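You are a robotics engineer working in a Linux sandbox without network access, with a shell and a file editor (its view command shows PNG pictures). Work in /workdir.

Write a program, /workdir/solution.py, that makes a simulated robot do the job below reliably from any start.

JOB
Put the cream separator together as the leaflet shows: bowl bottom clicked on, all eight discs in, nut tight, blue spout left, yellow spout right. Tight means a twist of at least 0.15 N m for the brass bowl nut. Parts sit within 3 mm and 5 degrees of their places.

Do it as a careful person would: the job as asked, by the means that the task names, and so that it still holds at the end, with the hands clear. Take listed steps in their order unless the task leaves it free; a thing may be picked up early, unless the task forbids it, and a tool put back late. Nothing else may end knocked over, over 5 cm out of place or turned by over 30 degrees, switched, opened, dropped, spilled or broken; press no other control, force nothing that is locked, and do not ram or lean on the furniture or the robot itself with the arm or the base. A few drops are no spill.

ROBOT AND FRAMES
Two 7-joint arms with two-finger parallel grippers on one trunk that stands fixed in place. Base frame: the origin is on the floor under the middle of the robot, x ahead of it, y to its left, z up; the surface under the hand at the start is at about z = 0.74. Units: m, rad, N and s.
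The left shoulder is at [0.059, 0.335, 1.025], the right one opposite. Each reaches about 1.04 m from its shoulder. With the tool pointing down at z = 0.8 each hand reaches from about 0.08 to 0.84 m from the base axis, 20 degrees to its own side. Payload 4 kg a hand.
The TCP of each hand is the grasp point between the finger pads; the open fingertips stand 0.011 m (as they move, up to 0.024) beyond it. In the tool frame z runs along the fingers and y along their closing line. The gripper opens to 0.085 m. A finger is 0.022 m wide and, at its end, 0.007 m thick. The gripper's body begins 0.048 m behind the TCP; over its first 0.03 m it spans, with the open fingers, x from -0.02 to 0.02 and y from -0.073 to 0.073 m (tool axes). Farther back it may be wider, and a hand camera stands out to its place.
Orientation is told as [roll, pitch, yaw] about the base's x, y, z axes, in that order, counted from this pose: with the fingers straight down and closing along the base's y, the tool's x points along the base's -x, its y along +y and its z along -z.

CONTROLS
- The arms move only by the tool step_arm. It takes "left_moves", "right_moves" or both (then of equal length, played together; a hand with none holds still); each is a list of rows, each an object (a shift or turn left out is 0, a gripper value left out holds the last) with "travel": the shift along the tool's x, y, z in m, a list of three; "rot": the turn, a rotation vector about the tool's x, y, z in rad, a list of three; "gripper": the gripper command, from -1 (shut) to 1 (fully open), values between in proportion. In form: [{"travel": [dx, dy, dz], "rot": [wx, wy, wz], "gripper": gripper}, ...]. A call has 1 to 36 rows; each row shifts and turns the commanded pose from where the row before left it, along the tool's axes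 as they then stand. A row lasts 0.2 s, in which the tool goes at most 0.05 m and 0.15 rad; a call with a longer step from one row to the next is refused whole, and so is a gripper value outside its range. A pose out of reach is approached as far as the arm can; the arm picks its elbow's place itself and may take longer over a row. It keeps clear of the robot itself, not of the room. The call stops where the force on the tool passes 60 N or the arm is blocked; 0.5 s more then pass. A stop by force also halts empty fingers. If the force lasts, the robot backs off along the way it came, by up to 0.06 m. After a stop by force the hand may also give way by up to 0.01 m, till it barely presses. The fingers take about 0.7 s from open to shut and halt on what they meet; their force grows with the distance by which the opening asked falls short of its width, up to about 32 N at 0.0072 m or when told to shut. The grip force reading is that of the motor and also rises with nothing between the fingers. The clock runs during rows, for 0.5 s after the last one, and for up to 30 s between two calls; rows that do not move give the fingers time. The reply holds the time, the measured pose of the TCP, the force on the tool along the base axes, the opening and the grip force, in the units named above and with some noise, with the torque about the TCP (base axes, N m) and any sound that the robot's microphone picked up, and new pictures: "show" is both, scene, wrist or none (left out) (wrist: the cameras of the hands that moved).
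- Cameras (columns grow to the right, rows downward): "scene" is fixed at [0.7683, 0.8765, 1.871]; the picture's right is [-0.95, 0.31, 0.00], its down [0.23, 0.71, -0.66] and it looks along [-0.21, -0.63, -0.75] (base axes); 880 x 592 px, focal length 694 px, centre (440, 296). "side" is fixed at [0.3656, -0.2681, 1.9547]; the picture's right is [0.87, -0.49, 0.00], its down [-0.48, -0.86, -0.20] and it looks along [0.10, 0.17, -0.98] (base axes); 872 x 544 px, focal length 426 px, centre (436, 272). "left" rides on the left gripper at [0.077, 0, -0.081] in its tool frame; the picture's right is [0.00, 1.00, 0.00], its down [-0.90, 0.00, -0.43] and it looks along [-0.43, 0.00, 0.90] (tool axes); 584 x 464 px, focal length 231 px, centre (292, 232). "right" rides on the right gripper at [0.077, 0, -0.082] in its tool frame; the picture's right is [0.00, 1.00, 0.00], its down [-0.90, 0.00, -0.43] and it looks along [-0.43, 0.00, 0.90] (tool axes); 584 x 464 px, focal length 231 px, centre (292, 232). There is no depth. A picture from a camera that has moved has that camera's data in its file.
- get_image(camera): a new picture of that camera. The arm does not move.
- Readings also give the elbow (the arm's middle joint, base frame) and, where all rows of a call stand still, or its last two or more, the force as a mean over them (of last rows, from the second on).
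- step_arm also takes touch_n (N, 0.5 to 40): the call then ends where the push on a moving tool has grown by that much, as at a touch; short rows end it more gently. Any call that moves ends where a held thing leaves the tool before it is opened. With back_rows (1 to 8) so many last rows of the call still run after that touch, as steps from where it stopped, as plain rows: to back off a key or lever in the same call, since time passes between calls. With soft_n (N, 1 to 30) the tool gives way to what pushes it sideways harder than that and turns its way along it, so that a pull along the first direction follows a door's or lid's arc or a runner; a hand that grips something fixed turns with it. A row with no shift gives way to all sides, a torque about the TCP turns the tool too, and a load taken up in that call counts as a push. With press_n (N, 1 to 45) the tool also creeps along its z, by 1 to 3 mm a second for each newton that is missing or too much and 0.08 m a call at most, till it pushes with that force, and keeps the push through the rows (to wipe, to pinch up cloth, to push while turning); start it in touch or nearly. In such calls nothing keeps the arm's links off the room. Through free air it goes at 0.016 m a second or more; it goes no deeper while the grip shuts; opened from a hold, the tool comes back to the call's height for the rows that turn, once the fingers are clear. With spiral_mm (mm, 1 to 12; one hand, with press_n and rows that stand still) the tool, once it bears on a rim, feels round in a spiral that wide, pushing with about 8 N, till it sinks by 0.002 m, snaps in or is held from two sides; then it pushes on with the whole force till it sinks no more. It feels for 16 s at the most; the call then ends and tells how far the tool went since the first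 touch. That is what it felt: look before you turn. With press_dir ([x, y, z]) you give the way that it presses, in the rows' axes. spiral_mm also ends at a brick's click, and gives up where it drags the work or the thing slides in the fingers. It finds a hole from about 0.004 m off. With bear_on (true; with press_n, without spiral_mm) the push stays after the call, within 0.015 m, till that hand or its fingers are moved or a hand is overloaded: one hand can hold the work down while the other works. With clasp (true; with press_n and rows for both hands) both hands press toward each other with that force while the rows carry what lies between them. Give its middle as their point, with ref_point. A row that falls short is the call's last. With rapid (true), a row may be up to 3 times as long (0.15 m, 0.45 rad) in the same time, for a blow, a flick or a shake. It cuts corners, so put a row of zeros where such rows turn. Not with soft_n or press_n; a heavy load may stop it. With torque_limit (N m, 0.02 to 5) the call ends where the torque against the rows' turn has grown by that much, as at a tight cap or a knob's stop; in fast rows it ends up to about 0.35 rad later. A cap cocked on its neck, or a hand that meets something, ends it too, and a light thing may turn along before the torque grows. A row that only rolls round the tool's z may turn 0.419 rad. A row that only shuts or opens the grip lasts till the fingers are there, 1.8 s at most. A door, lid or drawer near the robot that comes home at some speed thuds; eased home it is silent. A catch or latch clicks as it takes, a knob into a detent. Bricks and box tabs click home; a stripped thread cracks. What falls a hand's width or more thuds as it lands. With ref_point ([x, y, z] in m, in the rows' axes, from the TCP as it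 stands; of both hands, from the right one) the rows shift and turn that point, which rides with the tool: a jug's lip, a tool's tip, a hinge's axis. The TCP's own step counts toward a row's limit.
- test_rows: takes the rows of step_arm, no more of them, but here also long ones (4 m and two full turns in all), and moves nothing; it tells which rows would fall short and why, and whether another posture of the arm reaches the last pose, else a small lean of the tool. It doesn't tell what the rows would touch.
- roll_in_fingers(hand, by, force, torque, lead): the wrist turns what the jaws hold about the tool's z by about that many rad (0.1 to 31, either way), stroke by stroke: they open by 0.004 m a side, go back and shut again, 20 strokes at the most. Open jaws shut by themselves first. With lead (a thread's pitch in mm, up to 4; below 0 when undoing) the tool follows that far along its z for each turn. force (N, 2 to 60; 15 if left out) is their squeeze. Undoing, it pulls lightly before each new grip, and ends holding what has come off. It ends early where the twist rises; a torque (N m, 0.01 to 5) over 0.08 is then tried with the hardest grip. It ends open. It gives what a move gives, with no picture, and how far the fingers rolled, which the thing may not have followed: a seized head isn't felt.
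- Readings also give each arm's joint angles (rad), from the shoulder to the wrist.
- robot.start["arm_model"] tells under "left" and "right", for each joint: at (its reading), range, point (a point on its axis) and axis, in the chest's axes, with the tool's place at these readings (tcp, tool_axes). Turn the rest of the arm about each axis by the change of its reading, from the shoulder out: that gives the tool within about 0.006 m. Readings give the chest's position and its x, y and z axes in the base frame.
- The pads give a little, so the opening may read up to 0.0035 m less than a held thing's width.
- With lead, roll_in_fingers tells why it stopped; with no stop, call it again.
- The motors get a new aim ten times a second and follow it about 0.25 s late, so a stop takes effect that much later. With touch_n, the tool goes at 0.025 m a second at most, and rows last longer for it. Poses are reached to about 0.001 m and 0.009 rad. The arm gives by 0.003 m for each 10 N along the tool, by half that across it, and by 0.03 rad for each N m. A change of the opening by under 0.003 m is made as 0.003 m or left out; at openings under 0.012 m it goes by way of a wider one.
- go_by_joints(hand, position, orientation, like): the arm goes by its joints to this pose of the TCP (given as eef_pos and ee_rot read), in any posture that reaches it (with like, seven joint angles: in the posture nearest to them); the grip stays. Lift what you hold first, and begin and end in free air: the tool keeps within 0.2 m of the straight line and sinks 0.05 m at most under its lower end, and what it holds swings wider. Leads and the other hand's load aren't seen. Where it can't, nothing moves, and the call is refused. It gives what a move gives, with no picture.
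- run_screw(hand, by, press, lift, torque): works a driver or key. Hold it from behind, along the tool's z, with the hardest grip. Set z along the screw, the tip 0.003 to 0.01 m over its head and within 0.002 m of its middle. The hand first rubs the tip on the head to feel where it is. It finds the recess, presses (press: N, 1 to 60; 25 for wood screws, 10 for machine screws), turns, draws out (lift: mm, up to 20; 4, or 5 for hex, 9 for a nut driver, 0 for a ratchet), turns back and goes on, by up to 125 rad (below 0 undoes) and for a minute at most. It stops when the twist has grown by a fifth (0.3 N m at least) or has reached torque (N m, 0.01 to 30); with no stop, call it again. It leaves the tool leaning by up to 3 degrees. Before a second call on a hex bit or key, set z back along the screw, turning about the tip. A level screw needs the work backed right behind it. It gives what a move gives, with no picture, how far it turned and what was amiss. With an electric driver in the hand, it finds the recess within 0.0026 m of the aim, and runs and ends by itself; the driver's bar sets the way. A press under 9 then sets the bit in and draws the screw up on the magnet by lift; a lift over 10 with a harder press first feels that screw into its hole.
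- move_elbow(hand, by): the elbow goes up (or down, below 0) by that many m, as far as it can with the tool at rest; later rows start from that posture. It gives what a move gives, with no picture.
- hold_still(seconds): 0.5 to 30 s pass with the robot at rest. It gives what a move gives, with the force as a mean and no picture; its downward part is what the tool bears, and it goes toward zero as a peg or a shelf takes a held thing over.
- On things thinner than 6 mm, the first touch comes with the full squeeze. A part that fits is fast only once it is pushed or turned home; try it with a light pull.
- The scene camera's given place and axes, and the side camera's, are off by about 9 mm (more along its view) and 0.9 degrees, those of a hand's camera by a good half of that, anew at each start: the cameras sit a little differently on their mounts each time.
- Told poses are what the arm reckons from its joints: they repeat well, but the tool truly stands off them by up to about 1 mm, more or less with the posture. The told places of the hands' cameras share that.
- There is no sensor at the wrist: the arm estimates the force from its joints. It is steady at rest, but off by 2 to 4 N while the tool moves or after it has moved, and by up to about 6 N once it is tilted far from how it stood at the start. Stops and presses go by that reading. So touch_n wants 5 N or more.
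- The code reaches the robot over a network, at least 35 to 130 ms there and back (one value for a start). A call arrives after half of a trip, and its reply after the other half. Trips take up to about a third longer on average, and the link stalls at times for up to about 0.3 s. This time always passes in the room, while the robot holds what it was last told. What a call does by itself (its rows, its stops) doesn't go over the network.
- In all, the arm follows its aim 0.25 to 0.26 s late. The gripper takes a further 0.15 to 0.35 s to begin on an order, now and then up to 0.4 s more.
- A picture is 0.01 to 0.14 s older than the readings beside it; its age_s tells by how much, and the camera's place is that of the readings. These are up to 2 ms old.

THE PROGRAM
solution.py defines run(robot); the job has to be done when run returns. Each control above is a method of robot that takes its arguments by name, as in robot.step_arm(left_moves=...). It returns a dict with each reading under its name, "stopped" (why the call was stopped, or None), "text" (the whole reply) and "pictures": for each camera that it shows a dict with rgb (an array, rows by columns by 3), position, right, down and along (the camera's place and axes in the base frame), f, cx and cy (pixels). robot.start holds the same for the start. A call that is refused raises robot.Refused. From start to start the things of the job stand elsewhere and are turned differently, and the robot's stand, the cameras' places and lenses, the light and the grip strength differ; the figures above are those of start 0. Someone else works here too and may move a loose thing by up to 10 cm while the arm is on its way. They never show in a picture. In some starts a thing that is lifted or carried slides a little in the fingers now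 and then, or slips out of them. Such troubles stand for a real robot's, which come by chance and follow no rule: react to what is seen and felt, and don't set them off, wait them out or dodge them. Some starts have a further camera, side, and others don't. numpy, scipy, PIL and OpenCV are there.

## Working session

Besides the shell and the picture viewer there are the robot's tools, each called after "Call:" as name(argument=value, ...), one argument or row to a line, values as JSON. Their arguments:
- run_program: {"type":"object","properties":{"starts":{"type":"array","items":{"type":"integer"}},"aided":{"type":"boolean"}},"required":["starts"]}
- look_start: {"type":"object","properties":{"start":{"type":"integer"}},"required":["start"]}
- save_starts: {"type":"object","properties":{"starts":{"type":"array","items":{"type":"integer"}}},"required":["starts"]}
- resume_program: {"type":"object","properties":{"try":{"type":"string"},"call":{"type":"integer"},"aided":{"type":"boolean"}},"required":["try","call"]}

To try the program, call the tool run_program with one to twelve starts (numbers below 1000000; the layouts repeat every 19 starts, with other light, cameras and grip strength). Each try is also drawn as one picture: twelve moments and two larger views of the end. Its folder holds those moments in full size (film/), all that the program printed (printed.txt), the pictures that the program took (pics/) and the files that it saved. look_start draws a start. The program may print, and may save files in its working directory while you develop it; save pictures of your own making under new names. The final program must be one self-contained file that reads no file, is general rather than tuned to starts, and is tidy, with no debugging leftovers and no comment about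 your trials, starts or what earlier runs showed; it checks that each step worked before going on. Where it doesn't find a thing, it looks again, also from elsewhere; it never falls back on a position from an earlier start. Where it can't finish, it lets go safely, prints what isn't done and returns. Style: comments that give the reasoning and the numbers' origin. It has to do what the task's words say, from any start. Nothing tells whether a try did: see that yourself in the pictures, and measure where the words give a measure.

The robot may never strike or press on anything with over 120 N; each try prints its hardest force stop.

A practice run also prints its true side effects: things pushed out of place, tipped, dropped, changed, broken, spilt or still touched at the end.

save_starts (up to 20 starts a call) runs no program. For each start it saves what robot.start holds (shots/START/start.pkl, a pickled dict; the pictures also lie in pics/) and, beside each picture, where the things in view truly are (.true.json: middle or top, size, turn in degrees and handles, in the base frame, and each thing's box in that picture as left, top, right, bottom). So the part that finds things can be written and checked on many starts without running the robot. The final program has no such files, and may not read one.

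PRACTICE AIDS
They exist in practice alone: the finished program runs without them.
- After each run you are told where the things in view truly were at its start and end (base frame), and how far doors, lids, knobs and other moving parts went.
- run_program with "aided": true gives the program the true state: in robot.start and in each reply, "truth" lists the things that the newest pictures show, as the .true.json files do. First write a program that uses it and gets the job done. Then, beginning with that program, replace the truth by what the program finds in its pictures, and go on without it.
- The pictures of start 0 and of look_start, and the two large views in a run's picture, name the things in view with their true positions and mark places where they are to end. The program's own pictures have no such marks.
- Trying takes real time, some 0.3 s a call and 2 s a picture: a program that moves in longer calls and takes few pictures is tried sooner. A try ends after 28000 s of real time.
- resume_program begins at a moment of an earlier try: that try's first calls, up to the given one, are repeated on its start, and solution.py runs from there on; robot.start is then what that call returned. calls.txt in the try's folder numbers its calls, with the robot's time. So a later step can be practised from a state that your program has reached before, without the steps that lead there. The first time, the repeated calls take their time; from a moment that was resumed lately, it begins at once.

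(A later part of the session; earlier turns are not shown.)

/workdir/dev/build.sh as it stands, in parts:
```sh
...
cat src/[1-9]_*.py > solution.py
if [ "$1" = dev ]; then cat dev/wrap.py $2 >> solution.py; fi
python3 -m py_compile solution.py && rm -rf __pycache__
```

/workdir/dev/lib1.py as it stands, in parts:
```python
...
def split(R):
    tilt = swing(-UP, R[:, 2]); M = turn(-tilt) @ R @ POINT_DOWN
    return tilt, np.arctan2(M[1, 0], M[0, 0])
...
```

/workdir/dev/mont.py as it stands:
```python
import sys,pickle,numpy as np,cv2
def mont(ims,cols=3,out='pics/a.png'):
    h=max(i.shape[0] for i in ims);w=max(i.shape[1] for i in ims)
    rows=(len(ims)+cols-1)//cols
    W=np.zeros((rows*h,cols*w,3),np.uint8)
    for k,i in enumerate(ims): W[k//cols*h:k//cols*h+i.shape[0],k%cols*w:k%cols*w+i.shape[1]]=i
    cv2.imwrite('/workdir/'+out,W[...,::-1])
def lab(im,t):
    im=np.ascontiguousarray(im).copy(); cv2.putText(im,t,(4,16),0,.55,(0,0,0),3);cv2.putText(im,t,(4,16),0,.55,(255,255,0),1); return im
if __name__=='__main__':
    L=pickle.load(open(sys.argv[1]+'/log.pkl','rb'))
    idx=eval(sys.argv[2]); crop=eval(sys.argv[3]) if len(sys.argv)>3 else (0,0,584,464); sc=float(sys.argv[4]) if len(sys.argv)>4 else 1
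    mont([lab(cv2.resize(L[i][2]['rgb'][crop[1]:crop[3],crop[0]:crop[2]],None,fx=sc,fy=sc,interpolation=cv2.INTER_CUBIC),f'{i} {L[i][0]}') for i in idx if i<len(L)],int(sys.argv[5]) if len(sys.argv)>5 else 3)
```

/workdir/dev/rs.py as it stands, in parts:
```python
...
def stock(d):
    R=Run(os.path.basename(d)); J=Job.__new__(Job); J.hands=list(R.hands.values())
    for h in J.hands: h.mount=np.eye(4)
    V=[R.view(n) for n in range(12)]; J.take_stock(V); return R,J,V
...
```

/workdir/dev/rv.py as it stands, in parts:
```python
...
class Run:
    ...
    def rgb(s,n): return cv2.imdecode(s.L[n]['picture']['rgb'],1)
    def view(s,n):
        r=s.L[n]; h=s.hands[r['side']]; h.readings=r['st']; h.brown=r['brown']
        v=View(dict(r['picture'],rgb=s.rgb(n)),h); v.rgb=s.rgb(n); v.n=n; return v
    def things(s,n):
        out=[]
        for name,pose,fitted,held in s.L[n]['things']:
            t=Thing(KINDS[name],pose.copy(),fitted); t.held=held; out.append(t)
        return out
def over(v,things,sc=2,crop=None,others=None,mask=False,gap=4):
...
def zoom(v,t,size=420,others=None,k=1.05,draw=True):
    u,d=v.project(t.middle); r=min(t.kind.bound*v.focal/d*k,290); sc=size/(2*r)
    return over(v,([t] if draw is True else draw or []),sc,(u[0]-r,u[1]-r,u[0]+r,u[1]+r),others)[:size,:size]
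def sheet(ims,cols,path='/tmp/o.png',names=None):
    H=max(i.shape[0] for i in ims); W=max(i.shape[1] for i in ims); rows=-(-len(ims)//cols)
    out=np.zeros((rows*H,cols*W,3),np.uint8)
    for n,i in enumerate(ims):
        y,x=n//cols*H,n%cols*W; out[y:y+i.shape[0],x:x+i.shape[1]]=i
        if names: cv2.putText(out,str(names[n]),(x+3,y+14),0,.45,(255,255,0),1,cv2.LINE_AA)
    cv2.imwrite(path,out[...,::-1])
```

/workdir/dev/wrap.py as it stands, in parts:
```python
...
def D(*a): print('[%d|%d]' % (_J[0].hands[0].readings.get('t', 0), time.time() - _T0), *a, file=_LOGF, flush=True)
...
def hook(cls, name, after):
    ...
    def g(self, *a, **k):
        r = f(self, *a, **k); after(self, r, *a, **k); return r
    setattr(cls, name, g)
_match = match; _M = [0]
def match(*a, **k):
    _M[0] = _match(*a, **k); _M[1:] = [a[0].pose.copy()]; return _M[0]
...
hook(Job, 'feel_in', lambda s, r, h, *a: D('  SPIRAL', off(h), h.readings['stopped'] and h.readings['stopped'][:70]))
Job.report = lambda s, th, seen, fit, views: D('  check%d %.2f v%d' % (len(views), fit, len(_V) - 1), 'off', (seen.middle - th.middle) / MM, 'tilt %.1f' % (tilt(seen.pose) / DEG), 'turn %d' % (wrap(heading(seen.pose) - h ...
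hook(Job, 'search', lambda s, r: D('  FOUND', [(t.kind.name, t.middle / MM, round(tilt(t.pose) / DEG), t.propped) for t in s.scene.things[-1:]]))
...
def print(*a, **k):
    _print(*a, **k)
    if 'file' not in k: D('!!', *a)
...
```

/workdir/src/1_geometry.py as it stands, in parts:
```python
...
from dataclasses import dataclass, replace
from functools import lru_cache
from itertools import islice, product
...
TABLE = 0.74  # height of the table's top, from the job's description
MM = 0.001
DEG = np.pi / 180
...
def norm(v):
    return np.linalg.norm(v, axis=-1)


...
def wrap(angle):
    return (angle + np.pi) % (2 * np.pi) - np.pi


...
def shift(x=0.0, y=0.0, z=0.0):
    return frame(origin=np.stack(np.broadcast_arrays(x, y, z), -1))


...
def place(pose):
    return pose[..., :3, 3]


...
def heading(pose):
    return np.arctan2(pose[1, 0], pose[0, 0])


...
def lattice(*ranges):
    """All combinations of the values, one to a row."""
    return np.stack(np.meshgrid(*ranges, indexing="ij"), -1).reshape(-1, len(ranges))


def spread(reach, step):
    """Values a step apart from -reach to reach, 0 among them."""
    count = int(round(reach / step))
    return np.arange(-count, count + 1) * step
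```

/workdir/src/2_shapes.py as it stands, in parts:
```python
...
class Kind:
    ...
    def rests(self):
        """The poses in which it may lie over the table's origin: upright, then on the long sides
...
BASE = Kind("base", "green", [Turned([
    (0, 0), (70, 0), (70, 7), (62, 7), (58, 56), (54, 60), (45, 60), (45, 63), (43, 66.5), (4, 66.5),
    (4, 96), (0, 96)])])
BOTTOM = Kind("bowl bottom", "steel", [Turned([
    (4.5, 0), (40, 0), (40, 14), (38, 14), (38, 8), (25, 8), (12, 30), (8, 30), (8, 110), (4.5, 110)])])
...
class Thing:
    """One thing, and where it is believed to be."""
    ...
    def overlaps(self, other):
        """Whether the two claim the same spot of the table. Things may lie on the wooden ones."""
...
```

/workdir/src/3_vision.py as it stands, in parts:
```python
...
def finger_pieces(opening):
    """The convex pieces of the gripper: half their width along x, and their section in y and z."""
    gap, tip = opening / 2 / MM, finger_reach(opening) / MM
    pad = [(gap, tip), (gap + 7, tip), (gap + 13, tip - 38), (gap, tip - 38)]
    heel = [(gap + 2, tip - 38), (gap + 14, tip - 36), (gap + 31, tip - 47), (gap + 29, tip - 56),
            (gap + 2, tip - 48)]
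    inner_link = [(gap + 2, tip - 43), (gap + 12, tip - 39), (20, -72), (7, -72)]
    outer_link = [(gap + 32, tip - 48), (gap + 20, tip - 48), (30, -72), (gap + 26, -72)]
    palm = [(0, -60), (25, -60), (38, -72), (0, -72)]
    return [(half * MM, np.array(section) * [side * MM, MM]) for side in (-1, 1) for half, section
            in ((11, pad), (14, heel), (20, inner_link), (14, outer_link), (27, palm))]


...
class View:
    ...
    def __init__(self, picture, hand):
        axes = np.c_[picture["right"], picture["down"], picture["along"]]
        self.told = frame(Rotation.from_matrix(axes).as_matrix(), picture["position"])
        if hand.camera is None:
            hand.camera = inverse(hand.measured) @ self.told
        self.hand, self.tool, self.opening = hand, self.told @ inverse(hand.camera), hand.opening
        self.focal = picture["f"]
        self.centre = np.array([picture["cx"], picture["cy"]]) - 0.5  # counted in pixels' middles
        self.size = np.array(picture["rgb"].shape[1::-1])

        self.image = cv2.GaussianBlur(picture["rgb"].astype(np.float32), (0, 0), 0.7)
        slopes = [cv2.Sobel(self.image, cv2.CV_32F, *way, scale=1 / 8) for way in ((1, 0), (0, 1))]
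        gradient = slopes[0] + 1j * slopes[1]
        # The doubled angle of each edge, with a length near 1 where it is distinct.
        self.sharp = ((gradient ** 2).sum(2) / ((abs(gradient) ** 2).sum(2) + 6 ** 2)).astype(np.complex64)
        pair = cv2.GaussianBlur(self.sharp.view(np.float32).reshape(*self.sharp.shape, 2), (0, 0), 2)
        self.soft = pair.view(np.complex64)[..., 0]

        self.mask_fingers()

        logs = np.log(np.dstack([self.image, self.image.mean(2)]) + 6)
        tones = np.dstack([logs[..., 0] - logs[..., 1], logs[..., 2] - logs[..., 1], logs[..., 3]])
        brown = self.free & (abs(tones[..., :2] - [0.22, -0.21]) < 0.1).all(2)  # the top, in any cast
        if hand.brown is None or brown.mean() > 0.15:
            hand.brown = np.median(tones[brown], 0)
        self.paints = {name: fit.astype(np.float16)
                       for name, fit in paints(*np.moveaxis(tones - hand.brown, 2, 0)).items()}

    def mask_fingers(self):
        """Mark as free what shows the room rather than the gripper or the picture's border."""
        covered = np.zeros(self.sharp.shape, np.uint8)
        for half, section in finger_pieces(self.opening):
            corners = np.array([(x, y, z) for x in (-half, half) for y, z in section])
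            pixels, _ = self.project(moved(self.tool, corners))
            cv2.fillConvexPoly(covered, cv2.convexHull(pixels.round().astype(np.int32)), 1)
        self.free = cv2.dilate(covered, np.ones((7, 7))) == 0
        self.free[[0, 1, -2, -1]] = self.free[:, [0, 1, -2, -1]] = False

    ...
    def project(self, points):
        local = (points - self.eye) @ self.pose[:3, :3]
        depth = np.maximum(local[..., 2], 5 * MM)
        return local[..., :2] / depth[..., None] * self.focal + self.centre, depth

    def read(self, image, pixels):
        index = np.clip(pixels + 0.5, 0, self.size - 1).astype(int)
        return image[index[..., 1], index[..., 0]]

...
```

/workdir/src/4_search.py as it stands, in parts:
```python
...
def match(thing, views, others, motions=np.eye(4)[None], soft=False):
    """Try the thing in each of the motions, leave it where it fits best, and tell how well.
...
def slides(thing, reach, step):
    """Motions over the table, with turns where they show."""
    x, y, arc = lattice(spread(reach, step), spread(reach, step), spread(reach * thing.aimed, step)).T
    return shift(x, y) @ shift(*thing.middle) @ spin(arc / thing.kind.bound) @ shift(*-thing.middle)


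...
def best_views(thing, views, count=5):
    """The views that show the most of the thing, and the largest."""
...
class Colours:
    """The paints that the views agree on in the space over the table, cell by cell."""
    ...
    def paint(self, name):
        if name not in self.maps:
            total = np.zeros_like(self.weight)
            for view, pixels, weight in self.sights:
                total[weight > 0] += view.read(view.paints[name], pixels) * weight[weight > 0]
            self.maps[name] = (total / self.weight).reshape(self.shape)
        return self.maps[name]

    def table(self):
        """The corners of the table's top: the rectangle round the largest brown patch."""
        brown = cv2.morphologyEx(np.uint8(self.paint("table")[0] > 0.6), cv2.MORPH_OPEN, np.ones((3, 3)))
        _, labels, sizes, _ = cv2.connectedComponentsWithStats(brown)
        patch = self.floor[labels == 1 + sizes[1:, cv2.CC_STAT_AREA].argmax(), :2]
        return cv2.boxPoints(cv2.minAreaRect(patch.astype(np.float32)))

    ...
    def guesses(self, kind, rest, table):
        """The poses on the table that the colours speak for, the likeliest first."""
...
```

```bash
cd /workdir; for d in runs/019_*; do echo $d $(tail -1 $d/dev.txt | cut -c1-150); grep -c CANNOT $d/dev.txt; done
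```

```text
runs/019_start33 [59|61] !! Gave up: the left camera doesn't show the base. Not done: bowl bottom, rubber ring, disc, disc, disc, disc, disc, disc, disc, disc, top dis
0
runs/019_start34
0
runs/019_start35
0
runs/019_start36 [252|278] !! Gave up: the bowl bottom wouldn't go in. Not done: bowl bottom, rubber ring, disc, disc, disc, disc, disc, disc, disc, disc, top disc, ho
0
runs/019_start37
0
runs/019_start38
0
```

```bash
cd /workdir; python3 - <<'E'
f='dev/wrap.py'; s=open(f).read()
s=s.replace("r = f(self, *a, **k); after(self, r, *a, **k); return r","r = f(self, *a, **k)\n        try: after(self, r, *a, **k)\n        except Exception as e: D('hook error', name, repr(e))\n        return r")
s=s.replace("'turn %d' % (wrap(heading(seen.pose) - heading(th.pose)) / DEG) * th.aimed","'turn %d' % (wrap(heading(seen.pose) - heading(th.pose)) / DEG) * int(th.aimed)")
open(f,'w').write(s)
E
for s in 34 35 37 38; do grep -v '^ *File\|^    \|^$' runs/019_start$s/dev.txt | cut -c1-170; done; head -3 runs/019_start36/dev.txt | cut -c1-250
cat > /tmp/a.py <<'E'
exec(open('/workdir/dev/rv.py').read())
R=Run('019_start33'); R2=Run('019_start36'); V=[R2.view(n) for n in range(12)]; T=R2.things(12)
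sheet([R.rgb(n) for n in (2,3,4)]+[over(V[n],T,1) for n in (0,2,3)],3)
E
python3 /tmp/a.py
```

```text
[60|79] survey [(array([-3.8,  1.6, -7.6]), array([ 2.6, -0.7, -0.3])), (array([1.9, 1.6, 6.8]), array([-4.1, -0.8, -4.9]))] missing [] propped ['leaflet'] base [538.3 -3
[60|91] BOWL BOTTOM right c3.4 (0.660,0.088,0.777 f-34 l34) (0.542,-0.045,0.866 f105 l89) seat
[79|95]   inspect v12 no truth
[90|106]   fingers 0.49 v13 no truth op 15.5
[90|107]   held right c2.2 (0.661,0.086,0.812 f-34 l34) (0.542,-0.047,0.867 f104 l90) seat
[97|115]   fingers 0.45 v14 no truth op 15.5
[97|115]   host 0.00 moved [0. 0.] at [538.3 -30.4]
[104|123]   lower  [-0.  -0.2 78. ] [3.  1.1 1.6]
[106|126]   lower TOUCH [ 0.2 -0.1 67.8] [ 2.1 -2.1  3.6]
[119|135]   host 0.57 moved [-0.5  0.6] at [537.8 -29.7]
[130|147]      ['heard: snap']
[132|149]   click
[133|150] Traceback (most recent call last):
TypeError: can't multiply sequence by non-int of type 'numpy.bool'
[59|82] survey [(array([-0.4, -1. ,  6.9]), array([ 3.4,  2.4, -2. ])), (array([ 4.2, -1.6, -3. ]), array([-3.4,  0.1, -0.1]))] missing ['bowl bottom'] propped ['rubber r
[85|106]   FOUND [('bowl bottom', array([696.8,  62.9, 765. ]), 108, False)]
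[92|115] BOWL BOTTOM right c3.7 (0.684,0.067,0.774 f14 l48) (0.592,-0.094,0.871 f-75 l70) seat
[97|120]   inspect v14 no truth
[108|132]   fingers 0.68 v15 no truth op 15.5
[108|136]   held right c3.7 (0.681,0.066,0.809 f14 l48) (0.592,-0.097,0.871 f-75 l70) seat
[117|146]   fingers 0.61 v16 no truth op 15.5
[117|146]   host 0.63 moved [-0.6 -2.8] at [587.3 -83.1]
[123|152]   lower TOUCH [-0.5  0.8 96.8] [ 0.8 -1.   0. ]
[124|153]   lower TOUCH [-0.3  0.7 96.7] [ 0.7  0.1 -0.2]
[131|160]   SPIRAL [-0.3  4.5 69. ] stopped in row 2 (right hand): it sank and bears again, or is held fro
[139|168]   host 0.62 moved [-0.3  2.4] at [586.9 -80.7]
[146|175]      ['heard: snap']
[149|177]   click
[150|179] Traceback (most recent call last):
TypeError: can't multiply sequence by non-int of type 'numpy.bool'
[63|81] survey [(array([ 2. , -3.6,  8.4]), array([-0.5,  1.9,  3.2])), (array([  1. ,  -3.5, -12.2]), array([-4.7, -0.3,  0. ]))] missing [] propped [] base [637.6  19.6
[63|91] BOWL BOTTOM left c0.1 (0.680,0.180,0.813 f0 l0) (0.638,0.020,0.881 f0 l0) seat
[81|94]   inspect v12 no truth
[92|104]   fingers 0.68 v13 no truth op 16.0
[92|105]   held left c0.2 (0.681,0.180,0.848 f0 l0) (0.638,0.019,0.881 f-60 l0) seat
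[94|108]   fingers 0.71 v14 no truth op 16.0
[94|108]   host 0.62 moved [ 0.1 -1.1] at [637.7  18.5]
[100|115]   lower  [ 0.2  0.2 78. ] [ 1.   1.4 -0.7]
[102|118]   lower  [ 0.4  0.9 68.1] [-0.6  2.7  4.1]
[109|125]   host 0.75 moved [-0.1 -0. ] at [637.7  18.5]
[118|135]      ['heard: snap']
[121|137]   click
[123|139] Traceback (most recent call last):
TypeError: can't multiply sequence by non-int of type 'numpy.bool'
[61|85] survey [(array([-0.3, -8.4, -2.3]), array([0.1, 1.2, 0.1])), (array([  0.3,   0.8, -15.9]), array([-1.4, -1.3,  3.2]))] missing [] propped [] base [ 636.8 -130.5 
[61|95] BOWL BOTTOM right c2.7 (0.745,-0.004,0.772 f71 l60) (0.640,-0.142,0.876 f-75 l50) seat
[80|100]   inspect v12 no truth
[80|100] BOWL BOTTOM right c3.2 (0.745,-0.006,0.774 f72 l50) (0.640,-0.143,0.874 f-75 l59) seat
[82|103]   inspect v13 no truth
[95|116]   fingers 0.60 v14 no truth op 15.7
[95|117]   held right c2.8 (0.745,-0.005,0.809 f71 l50) (0.642,-0.146,0.875 f-74 l60) seat
[101|126]   fingers 0.56 v15 no truth op 15.7
[101|126]   host 0.57 moved [ 0.5 -3.4] at [ 637.3 -133.9]
[105|132]   lower TOUCH [-0.9 -0.2 96.1] [0.2 2.3 3.3]
[107|134]   lower TOUCH [-0.9 -0.3 96.1] [0.3 1.9 2.7]
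[117|149]   SPIRAL [-0.6  5.  68.2] stopped in row 2 (right hand): it sank and bears again, or is held fro
[125|156]   host 0.50 moved [-1.   2.6] at [ 636.3 -131.3]
[136|168]      ['heard: snap']
[138|171]   click
[140|173] Traceback (most recent call last):
TypeError: can't multiply sequence by non-int of type 'numpy.bool'
[64|89] survey [(array([1. , 0.1, 7.9]), array([-0.2,  0.3,  1.8])), (array([5.6, 3.1, 2.2]), array([-5.1, -3. , -3. ]))] missing ['disc', 'disc', 'disc', 'disc'] propped ['leaflet'] base [538.4  19.6 740. ] n 17
[100|127] !! bowl bottom: not found: disc, disc, disc
[122|150] !! bowl bottom: not found: disc, disc, disc
```

View /tmp/o.png

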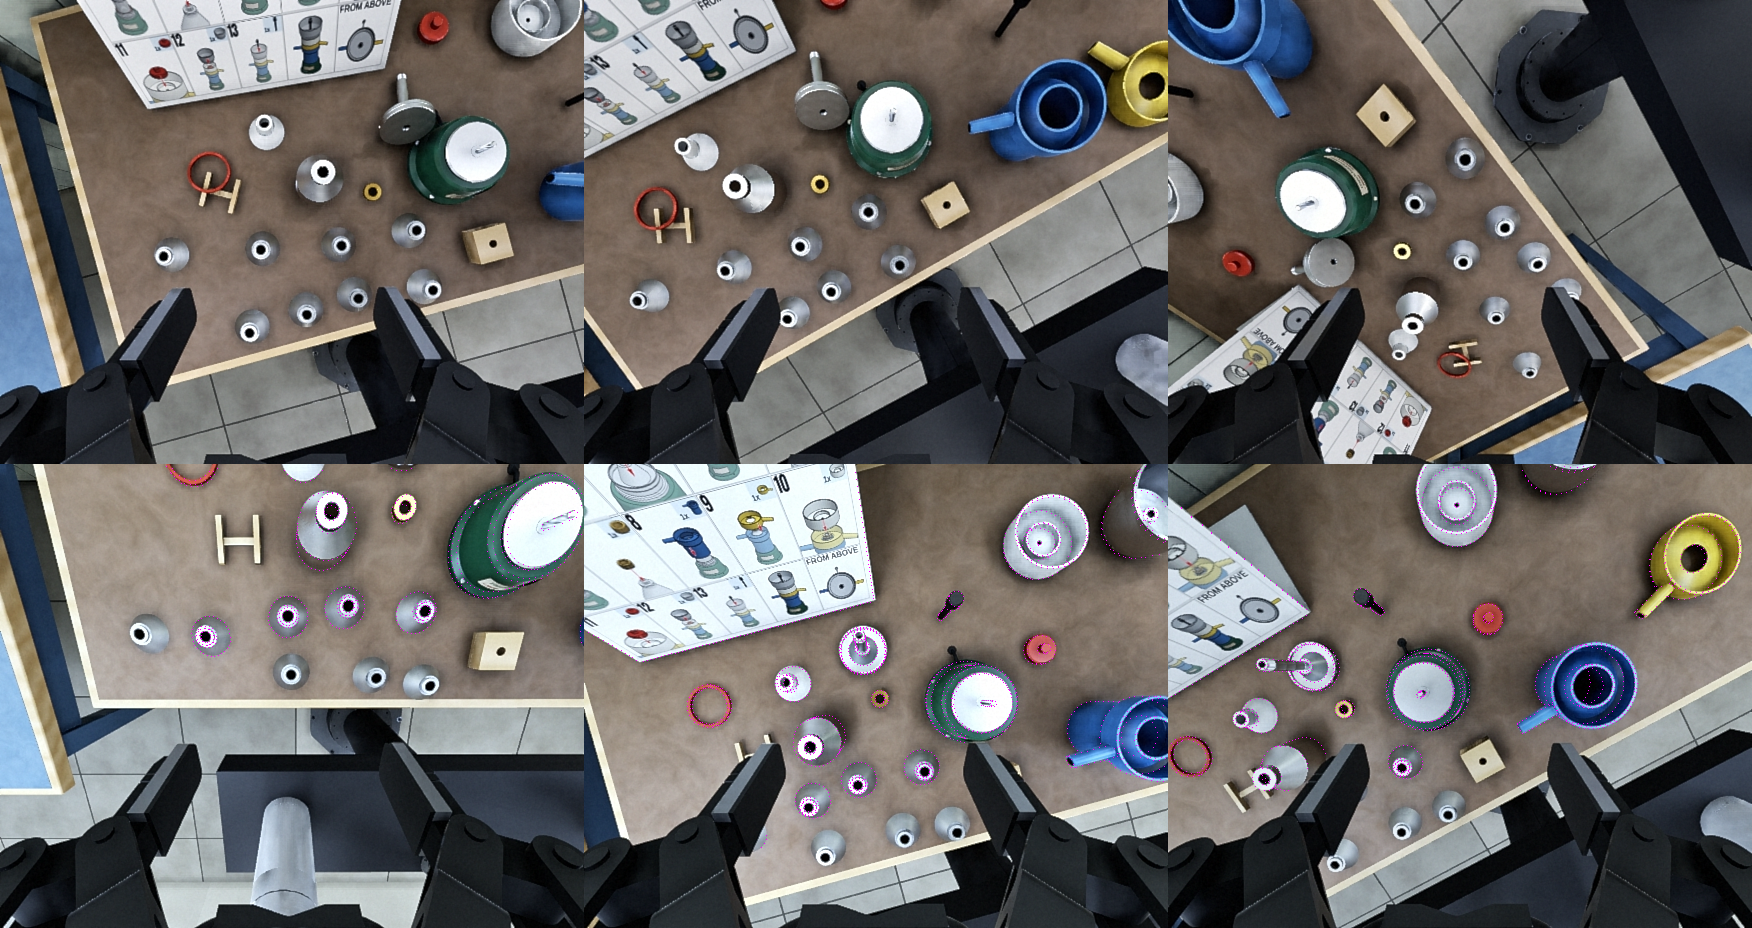

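```bash
cd /workdir; cat > /tmp/a.py <<'E'
exec(open('/workdir/dev/rv.py').read())
ims=[]
for run in ('019_start33','019_start36'):
    R=Run(run); V=[R.view(n) for n in range(12)]; C=Colours(V); tab=C.table(); print(tab.round(2).tolist(),[h.brown*100 for h in R.hands.values()])
    ims.append(cv2.resize(np.uint8(np.dstack([C.paint('table')[0],C.paint('green')[5],C.paint('steel')[2]])*255)[::-1,::-1],None,fx=2,fy=2))
    if '33' in run:
        for v in V[:6]:
            c=Colours([v]); G=c.guesses(BASE,BASE.rests()[0],tab)[:2]; o=[]
            for g in G:
                t=Thing(BASE,g); match(t,[v],[],slides(t,.015,.003),soft=True); o.append((place(g)/MM,place(t.pose)/MM,round(match(t,[v],[],slides(t,.003,.001)),2)))
            print(v.n,o)
for run,n in (('019_start38',15),('019_start35',16)):
    R=Run(run); v=R.view(n); T=R.things(n+1); b=[t for t in T if t.kind is BASE][0]
    T2=R.things(n); h=[t for t in T2 if t.held][0]
    b.pose=[t for t in R.things(len(R.L)-1) if t.kind is BASE][0].pose
    ims.append(over(v,[b,h],2,(120,100,470,460),[b,h]))
sheet(ims,2)
E
python3 /tmp/a.py
```

```text
[[0.4000000059604645, 0.20999999344348907], [1.0700000524520874, 0.20999999344348907], [1.0700000524520874, 0.5099999904632568], [0.4000000059604645, 0.5099999904632568]] [array([ 15.8, -13.8, 451.8], dtype=float32), array([ 14.7, -22.4, 303.2], dtype=float32)]
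0 []
1 []
2 []
3 []
4 []
5 []
[[0.4300000071525574, -0.6100000143051147], [0.9700000286102295, -0.6100000143051147], [0.9700000286102295, 0.6499999761581421], [0.4300000071525574, 0.6499999761581421]] [array([ 12.5, -13. , 453.1], dtype=float32), array([ 13.8, -17.3, 409.9], dtype=float32)]
```

View /tmp/o.png

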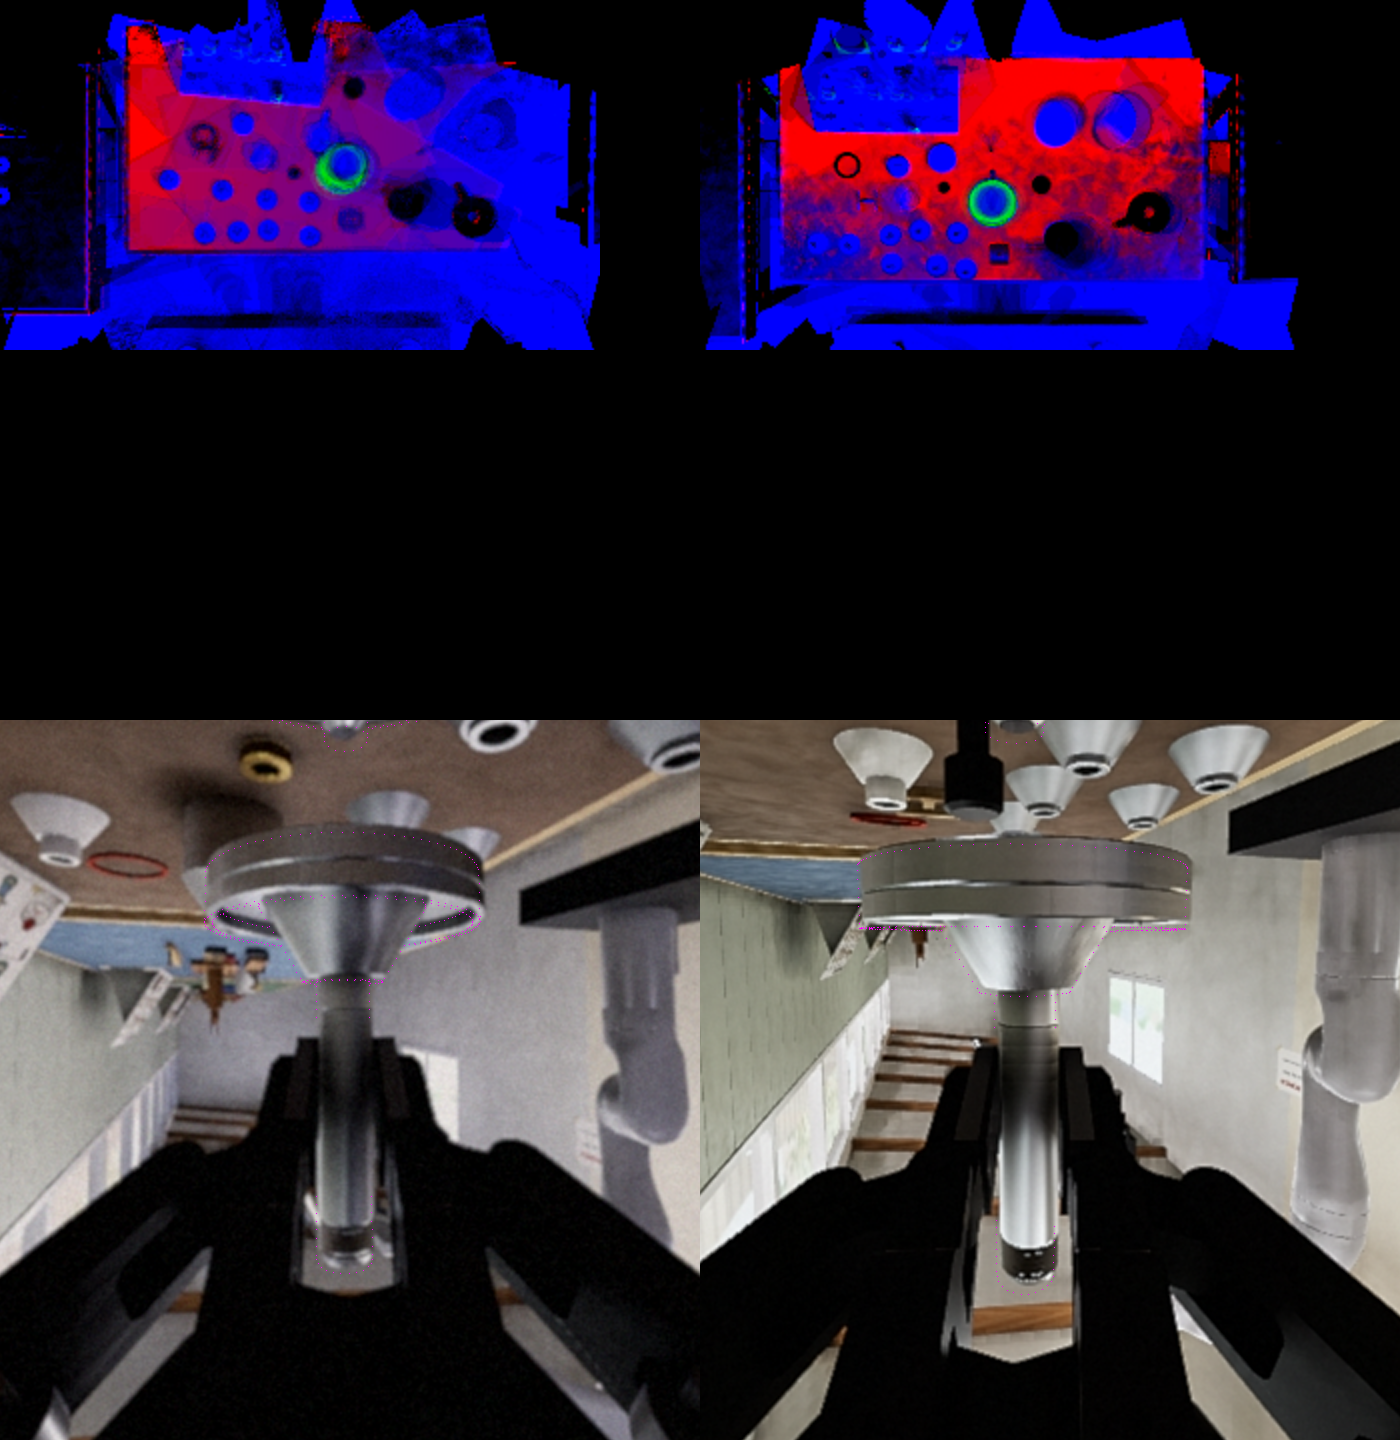

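```bash
cd /workdir; python3 - <<'E'
def sub(f,a,b):
    s=open(f).read(); assert s.count(a)==1,(f,a,s.count(a)); open(f,'w').write(s.replace(a,b))
f='src/3_vision.py'; s=open(f).read()
a=s.index('''
        logs = np.log('''); b=s.index('    def mask_fingers')
s=s[:a]+'''
    @cached_property
    def paints(self):
        """For each paint, how well each pixel fits it."""
        logs = np.log(np.dstack([self.image, self.image.mean(2)]) + 6)
        tones = np.dstack([logs[..., 0] - logs[..., 1], logs[..., 2] - logs[..., 1], logs[..., 3]])
        # In front of the robot, most of what is seen is the table's top.
        pixels, _ = self.project(lattice(np.arange(0.42, 0.75, 0.01), spread(0.5, 0.01), [TABLE]))
        pixels = pixels[self.read(self.free, pixels)]
        if self.hand.brown is None or len(pixels) > 300:
            self.hand.brown = np.median(self.read(tones, pixels), 0)
        tones -= self.hand.brown
        # Its sheen changes slowly over the picture, so each pixel is set against the top near it.
        top = np.float32(self.free & (abs(tones) < (0.1, 0.1, 0.5)).all(2))[..., None]
        sums = cv2.blur(np.dstack([tones * top, top]), (121, 121))
        tones -= sums[..., :3] / (sums[..., 3:] + 0.03)
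        return {name: fit.astype(np.float16) for name, fit in paints(*np.moveaxis(tones, 2, 0)).items()}

'''+s[b:]
open(f,'w').write(s)
sub('src/1_geometry.py','from functools import lru_cache','from functools import cached_property, lru_cache')
sub('dev/rv.py',"h.brown=r['brown']","h.brown=h.brown")
E
python3 dev/rs.py '015*' '018*' '019*'
cat > /tmp/a.py <<'E'
exec(open('/workdir/dev/rv.py').read())
ims=[]
for run in sorted(glob.glob('/workdir/runs/01[589]_*')):
    R=Run(run.split('/')[-1]); V=[R.view(n) for n in range(12)]; C=Colours(V); tab=C.table(); print(run[-7:],tab.min(0)*100,tab.max(0)*100,[h.brown*100 for h in R.hands.values()])
    ims.append(cv2.resize(np.uint8(np.dstack([C.paint('table')[0],C.paint('wood')[1],C.paint('steel')[2]])*255)[::-1,::-1],None,fx=1.5,fy=1.5))
sheet(ims,4)
E
python3 /tmp/a.py
```

```text
015_start29 15s lack [] propped ['leaflet'] maxerr 1.1 {}
015_start30 15s lack ['hood'] propped [] maxerr 137.0 {}
015_start31 16s lack [] propped [] maxerr 1.7 {'plug': 0.5}
018_start32 14s lack [] propped ['rubber ring'] maxerr 2.9 {}
019_start33 14s lack [] propped ['rubber ring', 'leaflet'] maxerr 5.9 {}
019_start34 15s lack [] propped ['leaflet'] maxerr 1.0 {'plug': 0.49}
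019_start35 15s lack ['bowl bottom'] propped ['rubber ring'] maxerr 3.8 {}
019_start36 15s lack ['disc'] propped ['leaflet'] maxerr 98.0 {}
019_start37 15s lack [] propped [] maxerr 1.6 {}
019_start38 14s lack [] propped ['leaflet'] maxerr 2.7 {}
start29 [ 25.6 -55.8] [92.2 70.2] [array([ 20.6, -24.3, 444.3], dtype=float32), array([ 27.3, -23.8, 453.4], dtype=float32)]
start30 [ 40.6 -60.6] [107.8  65.4] [array([ 13.4,  -7.2, 448.2], dtype=float32), array([ 15.7, -11.1, 448.1], dtype=float32)]
start31 [ 29.2 -72.6] [97.6 56.4] [array([ 12.8, -13. , 451.1], dtype=float32), array([ 14. , -11.8, 450.1], dtype=float32)]
start32 [ 30.4 -66. ] [97.  61.2] [array([ 19.7, -16.1, 457.2], dtype=float32), array([ 19. , -15.9, 480. ], dtype=float32)]
start33 [ 38.7 -78.2] [109.1  52.9] [array([ 13.4,  -9.8, 458.4], dtype=float32), array([  3.4,  -2.8, 471.1], dtype=float32)]
start34 [ 31. -66.] [97. 60.] [array([ 27.5, -21.7, 440.3], dtype=float32), array([ 25.7, -20.5, 456.2], dtype=float32)]
start35 [ 35.8 -70.8] [101.2  55.2] [array([ 24. , -26.3, 454.4], dtype=float32), array([ 22.9, -26. , 441.8], dtype=float32)]
start36 [ 29.2 -63. ] [98.2 66.6] [array([  9.4, -10.3, 471.8], dtype=float32), array([  7.9,  -8.5, 475. ], dtype=float32)]
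start37 [ 39.9 -61.5] [107.4  66.9] [array([ 18.4, -15.5, 453. ], dtype=float32), array([ 19.1, -15.9, 457.4], dtype=float32)]
start38 [ 40.6 -76.2] [106.6  49.8] [array([ 19.6, -11.5, 476.1], dtype=float32), array([ 21.4, -14.9, 477. ], dtype=float32)]
```

View /tmp/o.png

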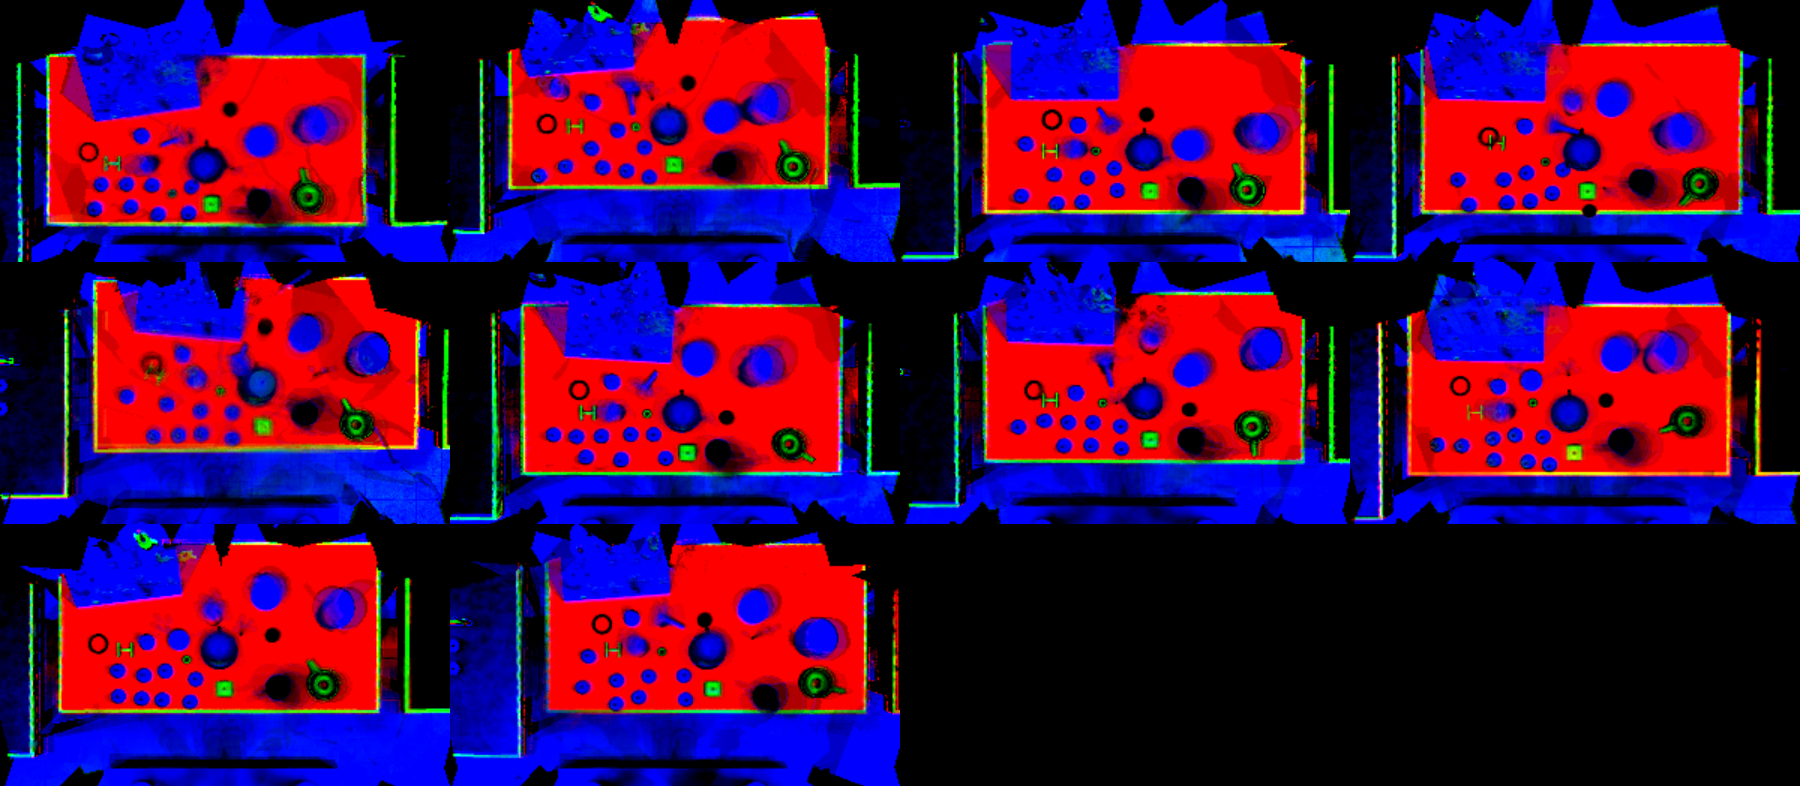

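```bash
cd /workdir; cat > /tmp/a.py <<'E'
__name__='x'; exec(open('/workdir/dev/rs.py').read())
ims=[]
for run in ('015_start30','019_start35','019_start36'):
    R,J,V=stock(run); T=J.scene.things; k=J.missing[0].kind; C=Colours(V); print(run,k.name)
    cand=[]
    for ri,rest in enumerate(k.rests()):
      for gi,g in enumerate(C.guesses(k,rest,J.scene.table)[:30]):
        t=Thing(k,g); s=best_views(t,V); o=[x.kind.name for x in T if t.overlaps(x)]
        match(t,s[:3],T,slides(t,.015,.003),soft=True); f=match(t,s,T,slides(t,.003,.001)); o2=[x.kind.name for x in T if t.overlaps(x)]
        if not o2: cand.append((f,ri,gi,Thing(k,g),t,o))
    cand.sort(key=lambda c:-c[0])
    for f,ri,gi,g,t,o in cand[:3]: print(round(f,2),ri,gi,g.middle/MM,round(heading(g.pose)/DEG),t.middle/MM,round(heading(t.pose)/DEG),o)
    at={'hood':None,'bowl bottom':(.697,.063),'disc':(.414,.548)}[k.name]
    if at is None: at=[x['centre'][:2] for r in R.L for x in r['truth'] if 'hood' in x['name']][0]
    t=Thing(k,shift(*at,TABLE)); print(at); s=best_views(t,V)
    if k is not BOTTOM: print(match(t,s,T,slides(t,.003,.001)),[x.kind.name for x in T if t.overlaps(x)], [(place(g)-place(t.pose))/MM for g in C.guesses(k,k.rests()[0],J.scene.table) if norm(place(g)-place(t.pose))<.08])
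    else: t=cand[0][4]
    ims+=[zoom(v,t,330,T,1.8) for v in s]+[np.zeros((9,9,3),np.uint8)]*(5-len(s))
sheet(ims,5)
E
python3 /tmp/a.py
```

```text
015_start30 hood
0.4 0 0 [796. 456. 784.] 0 [778. 456. 784.] 0 []
0.28 1 1 [796.  474.  775.5] -90 [782.  492.  775.5] -101 []
0.19 3 1 [790. 462. 777.] 0 [772. 455. 777.] 14 []
[0.775, 0.456]
0.6660605463488348 [] [array([21.,  0.,  0.])]
019_start35 bowl bottom
0.49 1 0 [694.  60. 765.] 10 [696.  62. 765.] 14 []
0.17 1 20 [802. 456. 765.] -40 [786. 450. 765.] -28 []
0.16 0 27 [1024.  522.  795.] 0 [1006.  528.  795.] 0 []
(0.697, 0.063)
019_start36 disc
0.51 0 15 [418. 540. 753.] 0 [416. 549. 753.] 0 []
0.33 1 18 [ 808.  -144.   758.3] 40 [ 818.  -144.   758.3] 11 ['float chamber']
0.29 2 28 [988.  60. 753.] 180 [988.  69. 753.] 180 []
(0.414, 0.548)
0.5148084595089867 [] [array([ 2., -9.,  0.])]
```

View /tmp/o.png

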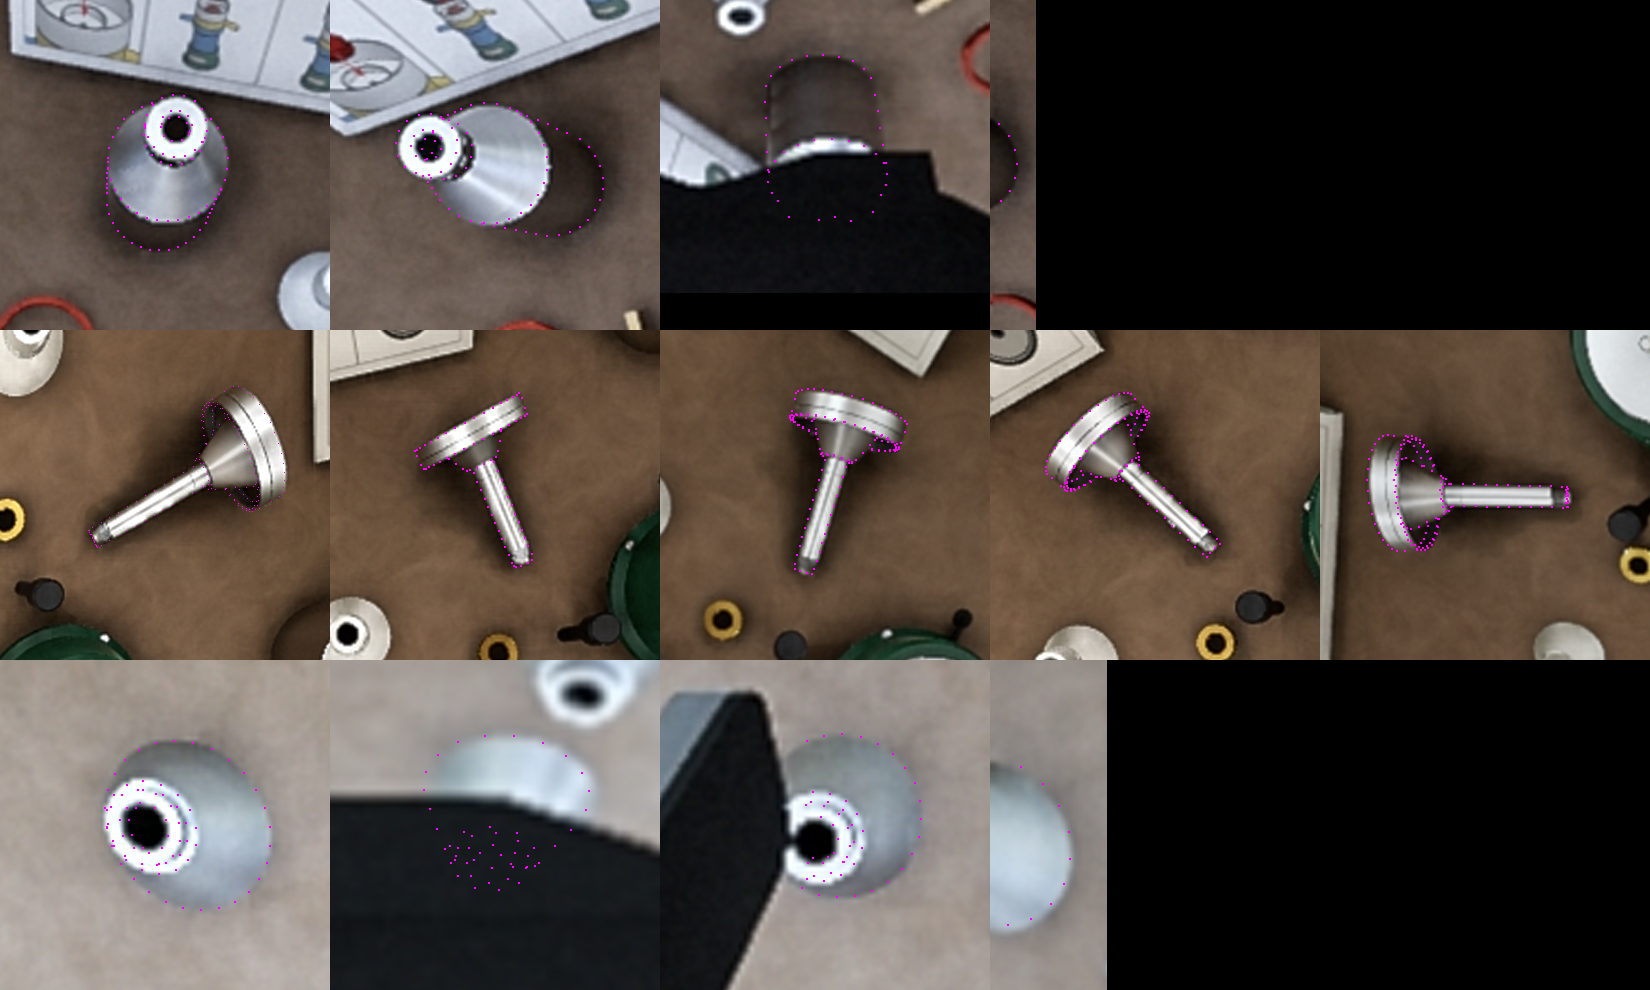

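```bash
cd /workdir; python3 - <<'E'
def sub(f,a,b):
    s=open(f).read(); assert s.count(a)==1,(f,a,s.count(a)); open(f,'w').write(s.replace(a,b))
sub('src/3_vision.py','''    palm = [(0, -60), (25, -60), (38, -72), (0, -72)]
''','''    palm = [(0, -55), (20, -55), (30, -72), (0, -72)]
''')
sub('src/3_vision.py','(14, outer_link), (27, palm))]','(14, outer_link), (33, palm))]')
E
cat > /tmp/a.py <<'E'
exec(open('/workdir/dev/rv.py').read())
ims=[]
for run,n in (('019_start36',0),('019_start37',8),('019_start38',15),('018_start32',24),('018_start32',20),('019_start34',3)):
    R=Run(run); v=R.view(n); im=np.uint8(255*(v.rgb/255)**.5); c,_=cv2.findContours(np.uint8(v.free),cv2.RETR_LIST,cv2.CHAIN_APPROX_NONE); im=np.ascontiguousarray(im); cv2.drawContours(im,c,-1,(0,255,0),1); ims.append(im[230:])
sheet(ims,3)
E
python3 /tmp/a.py
```

```text
(no output)
```

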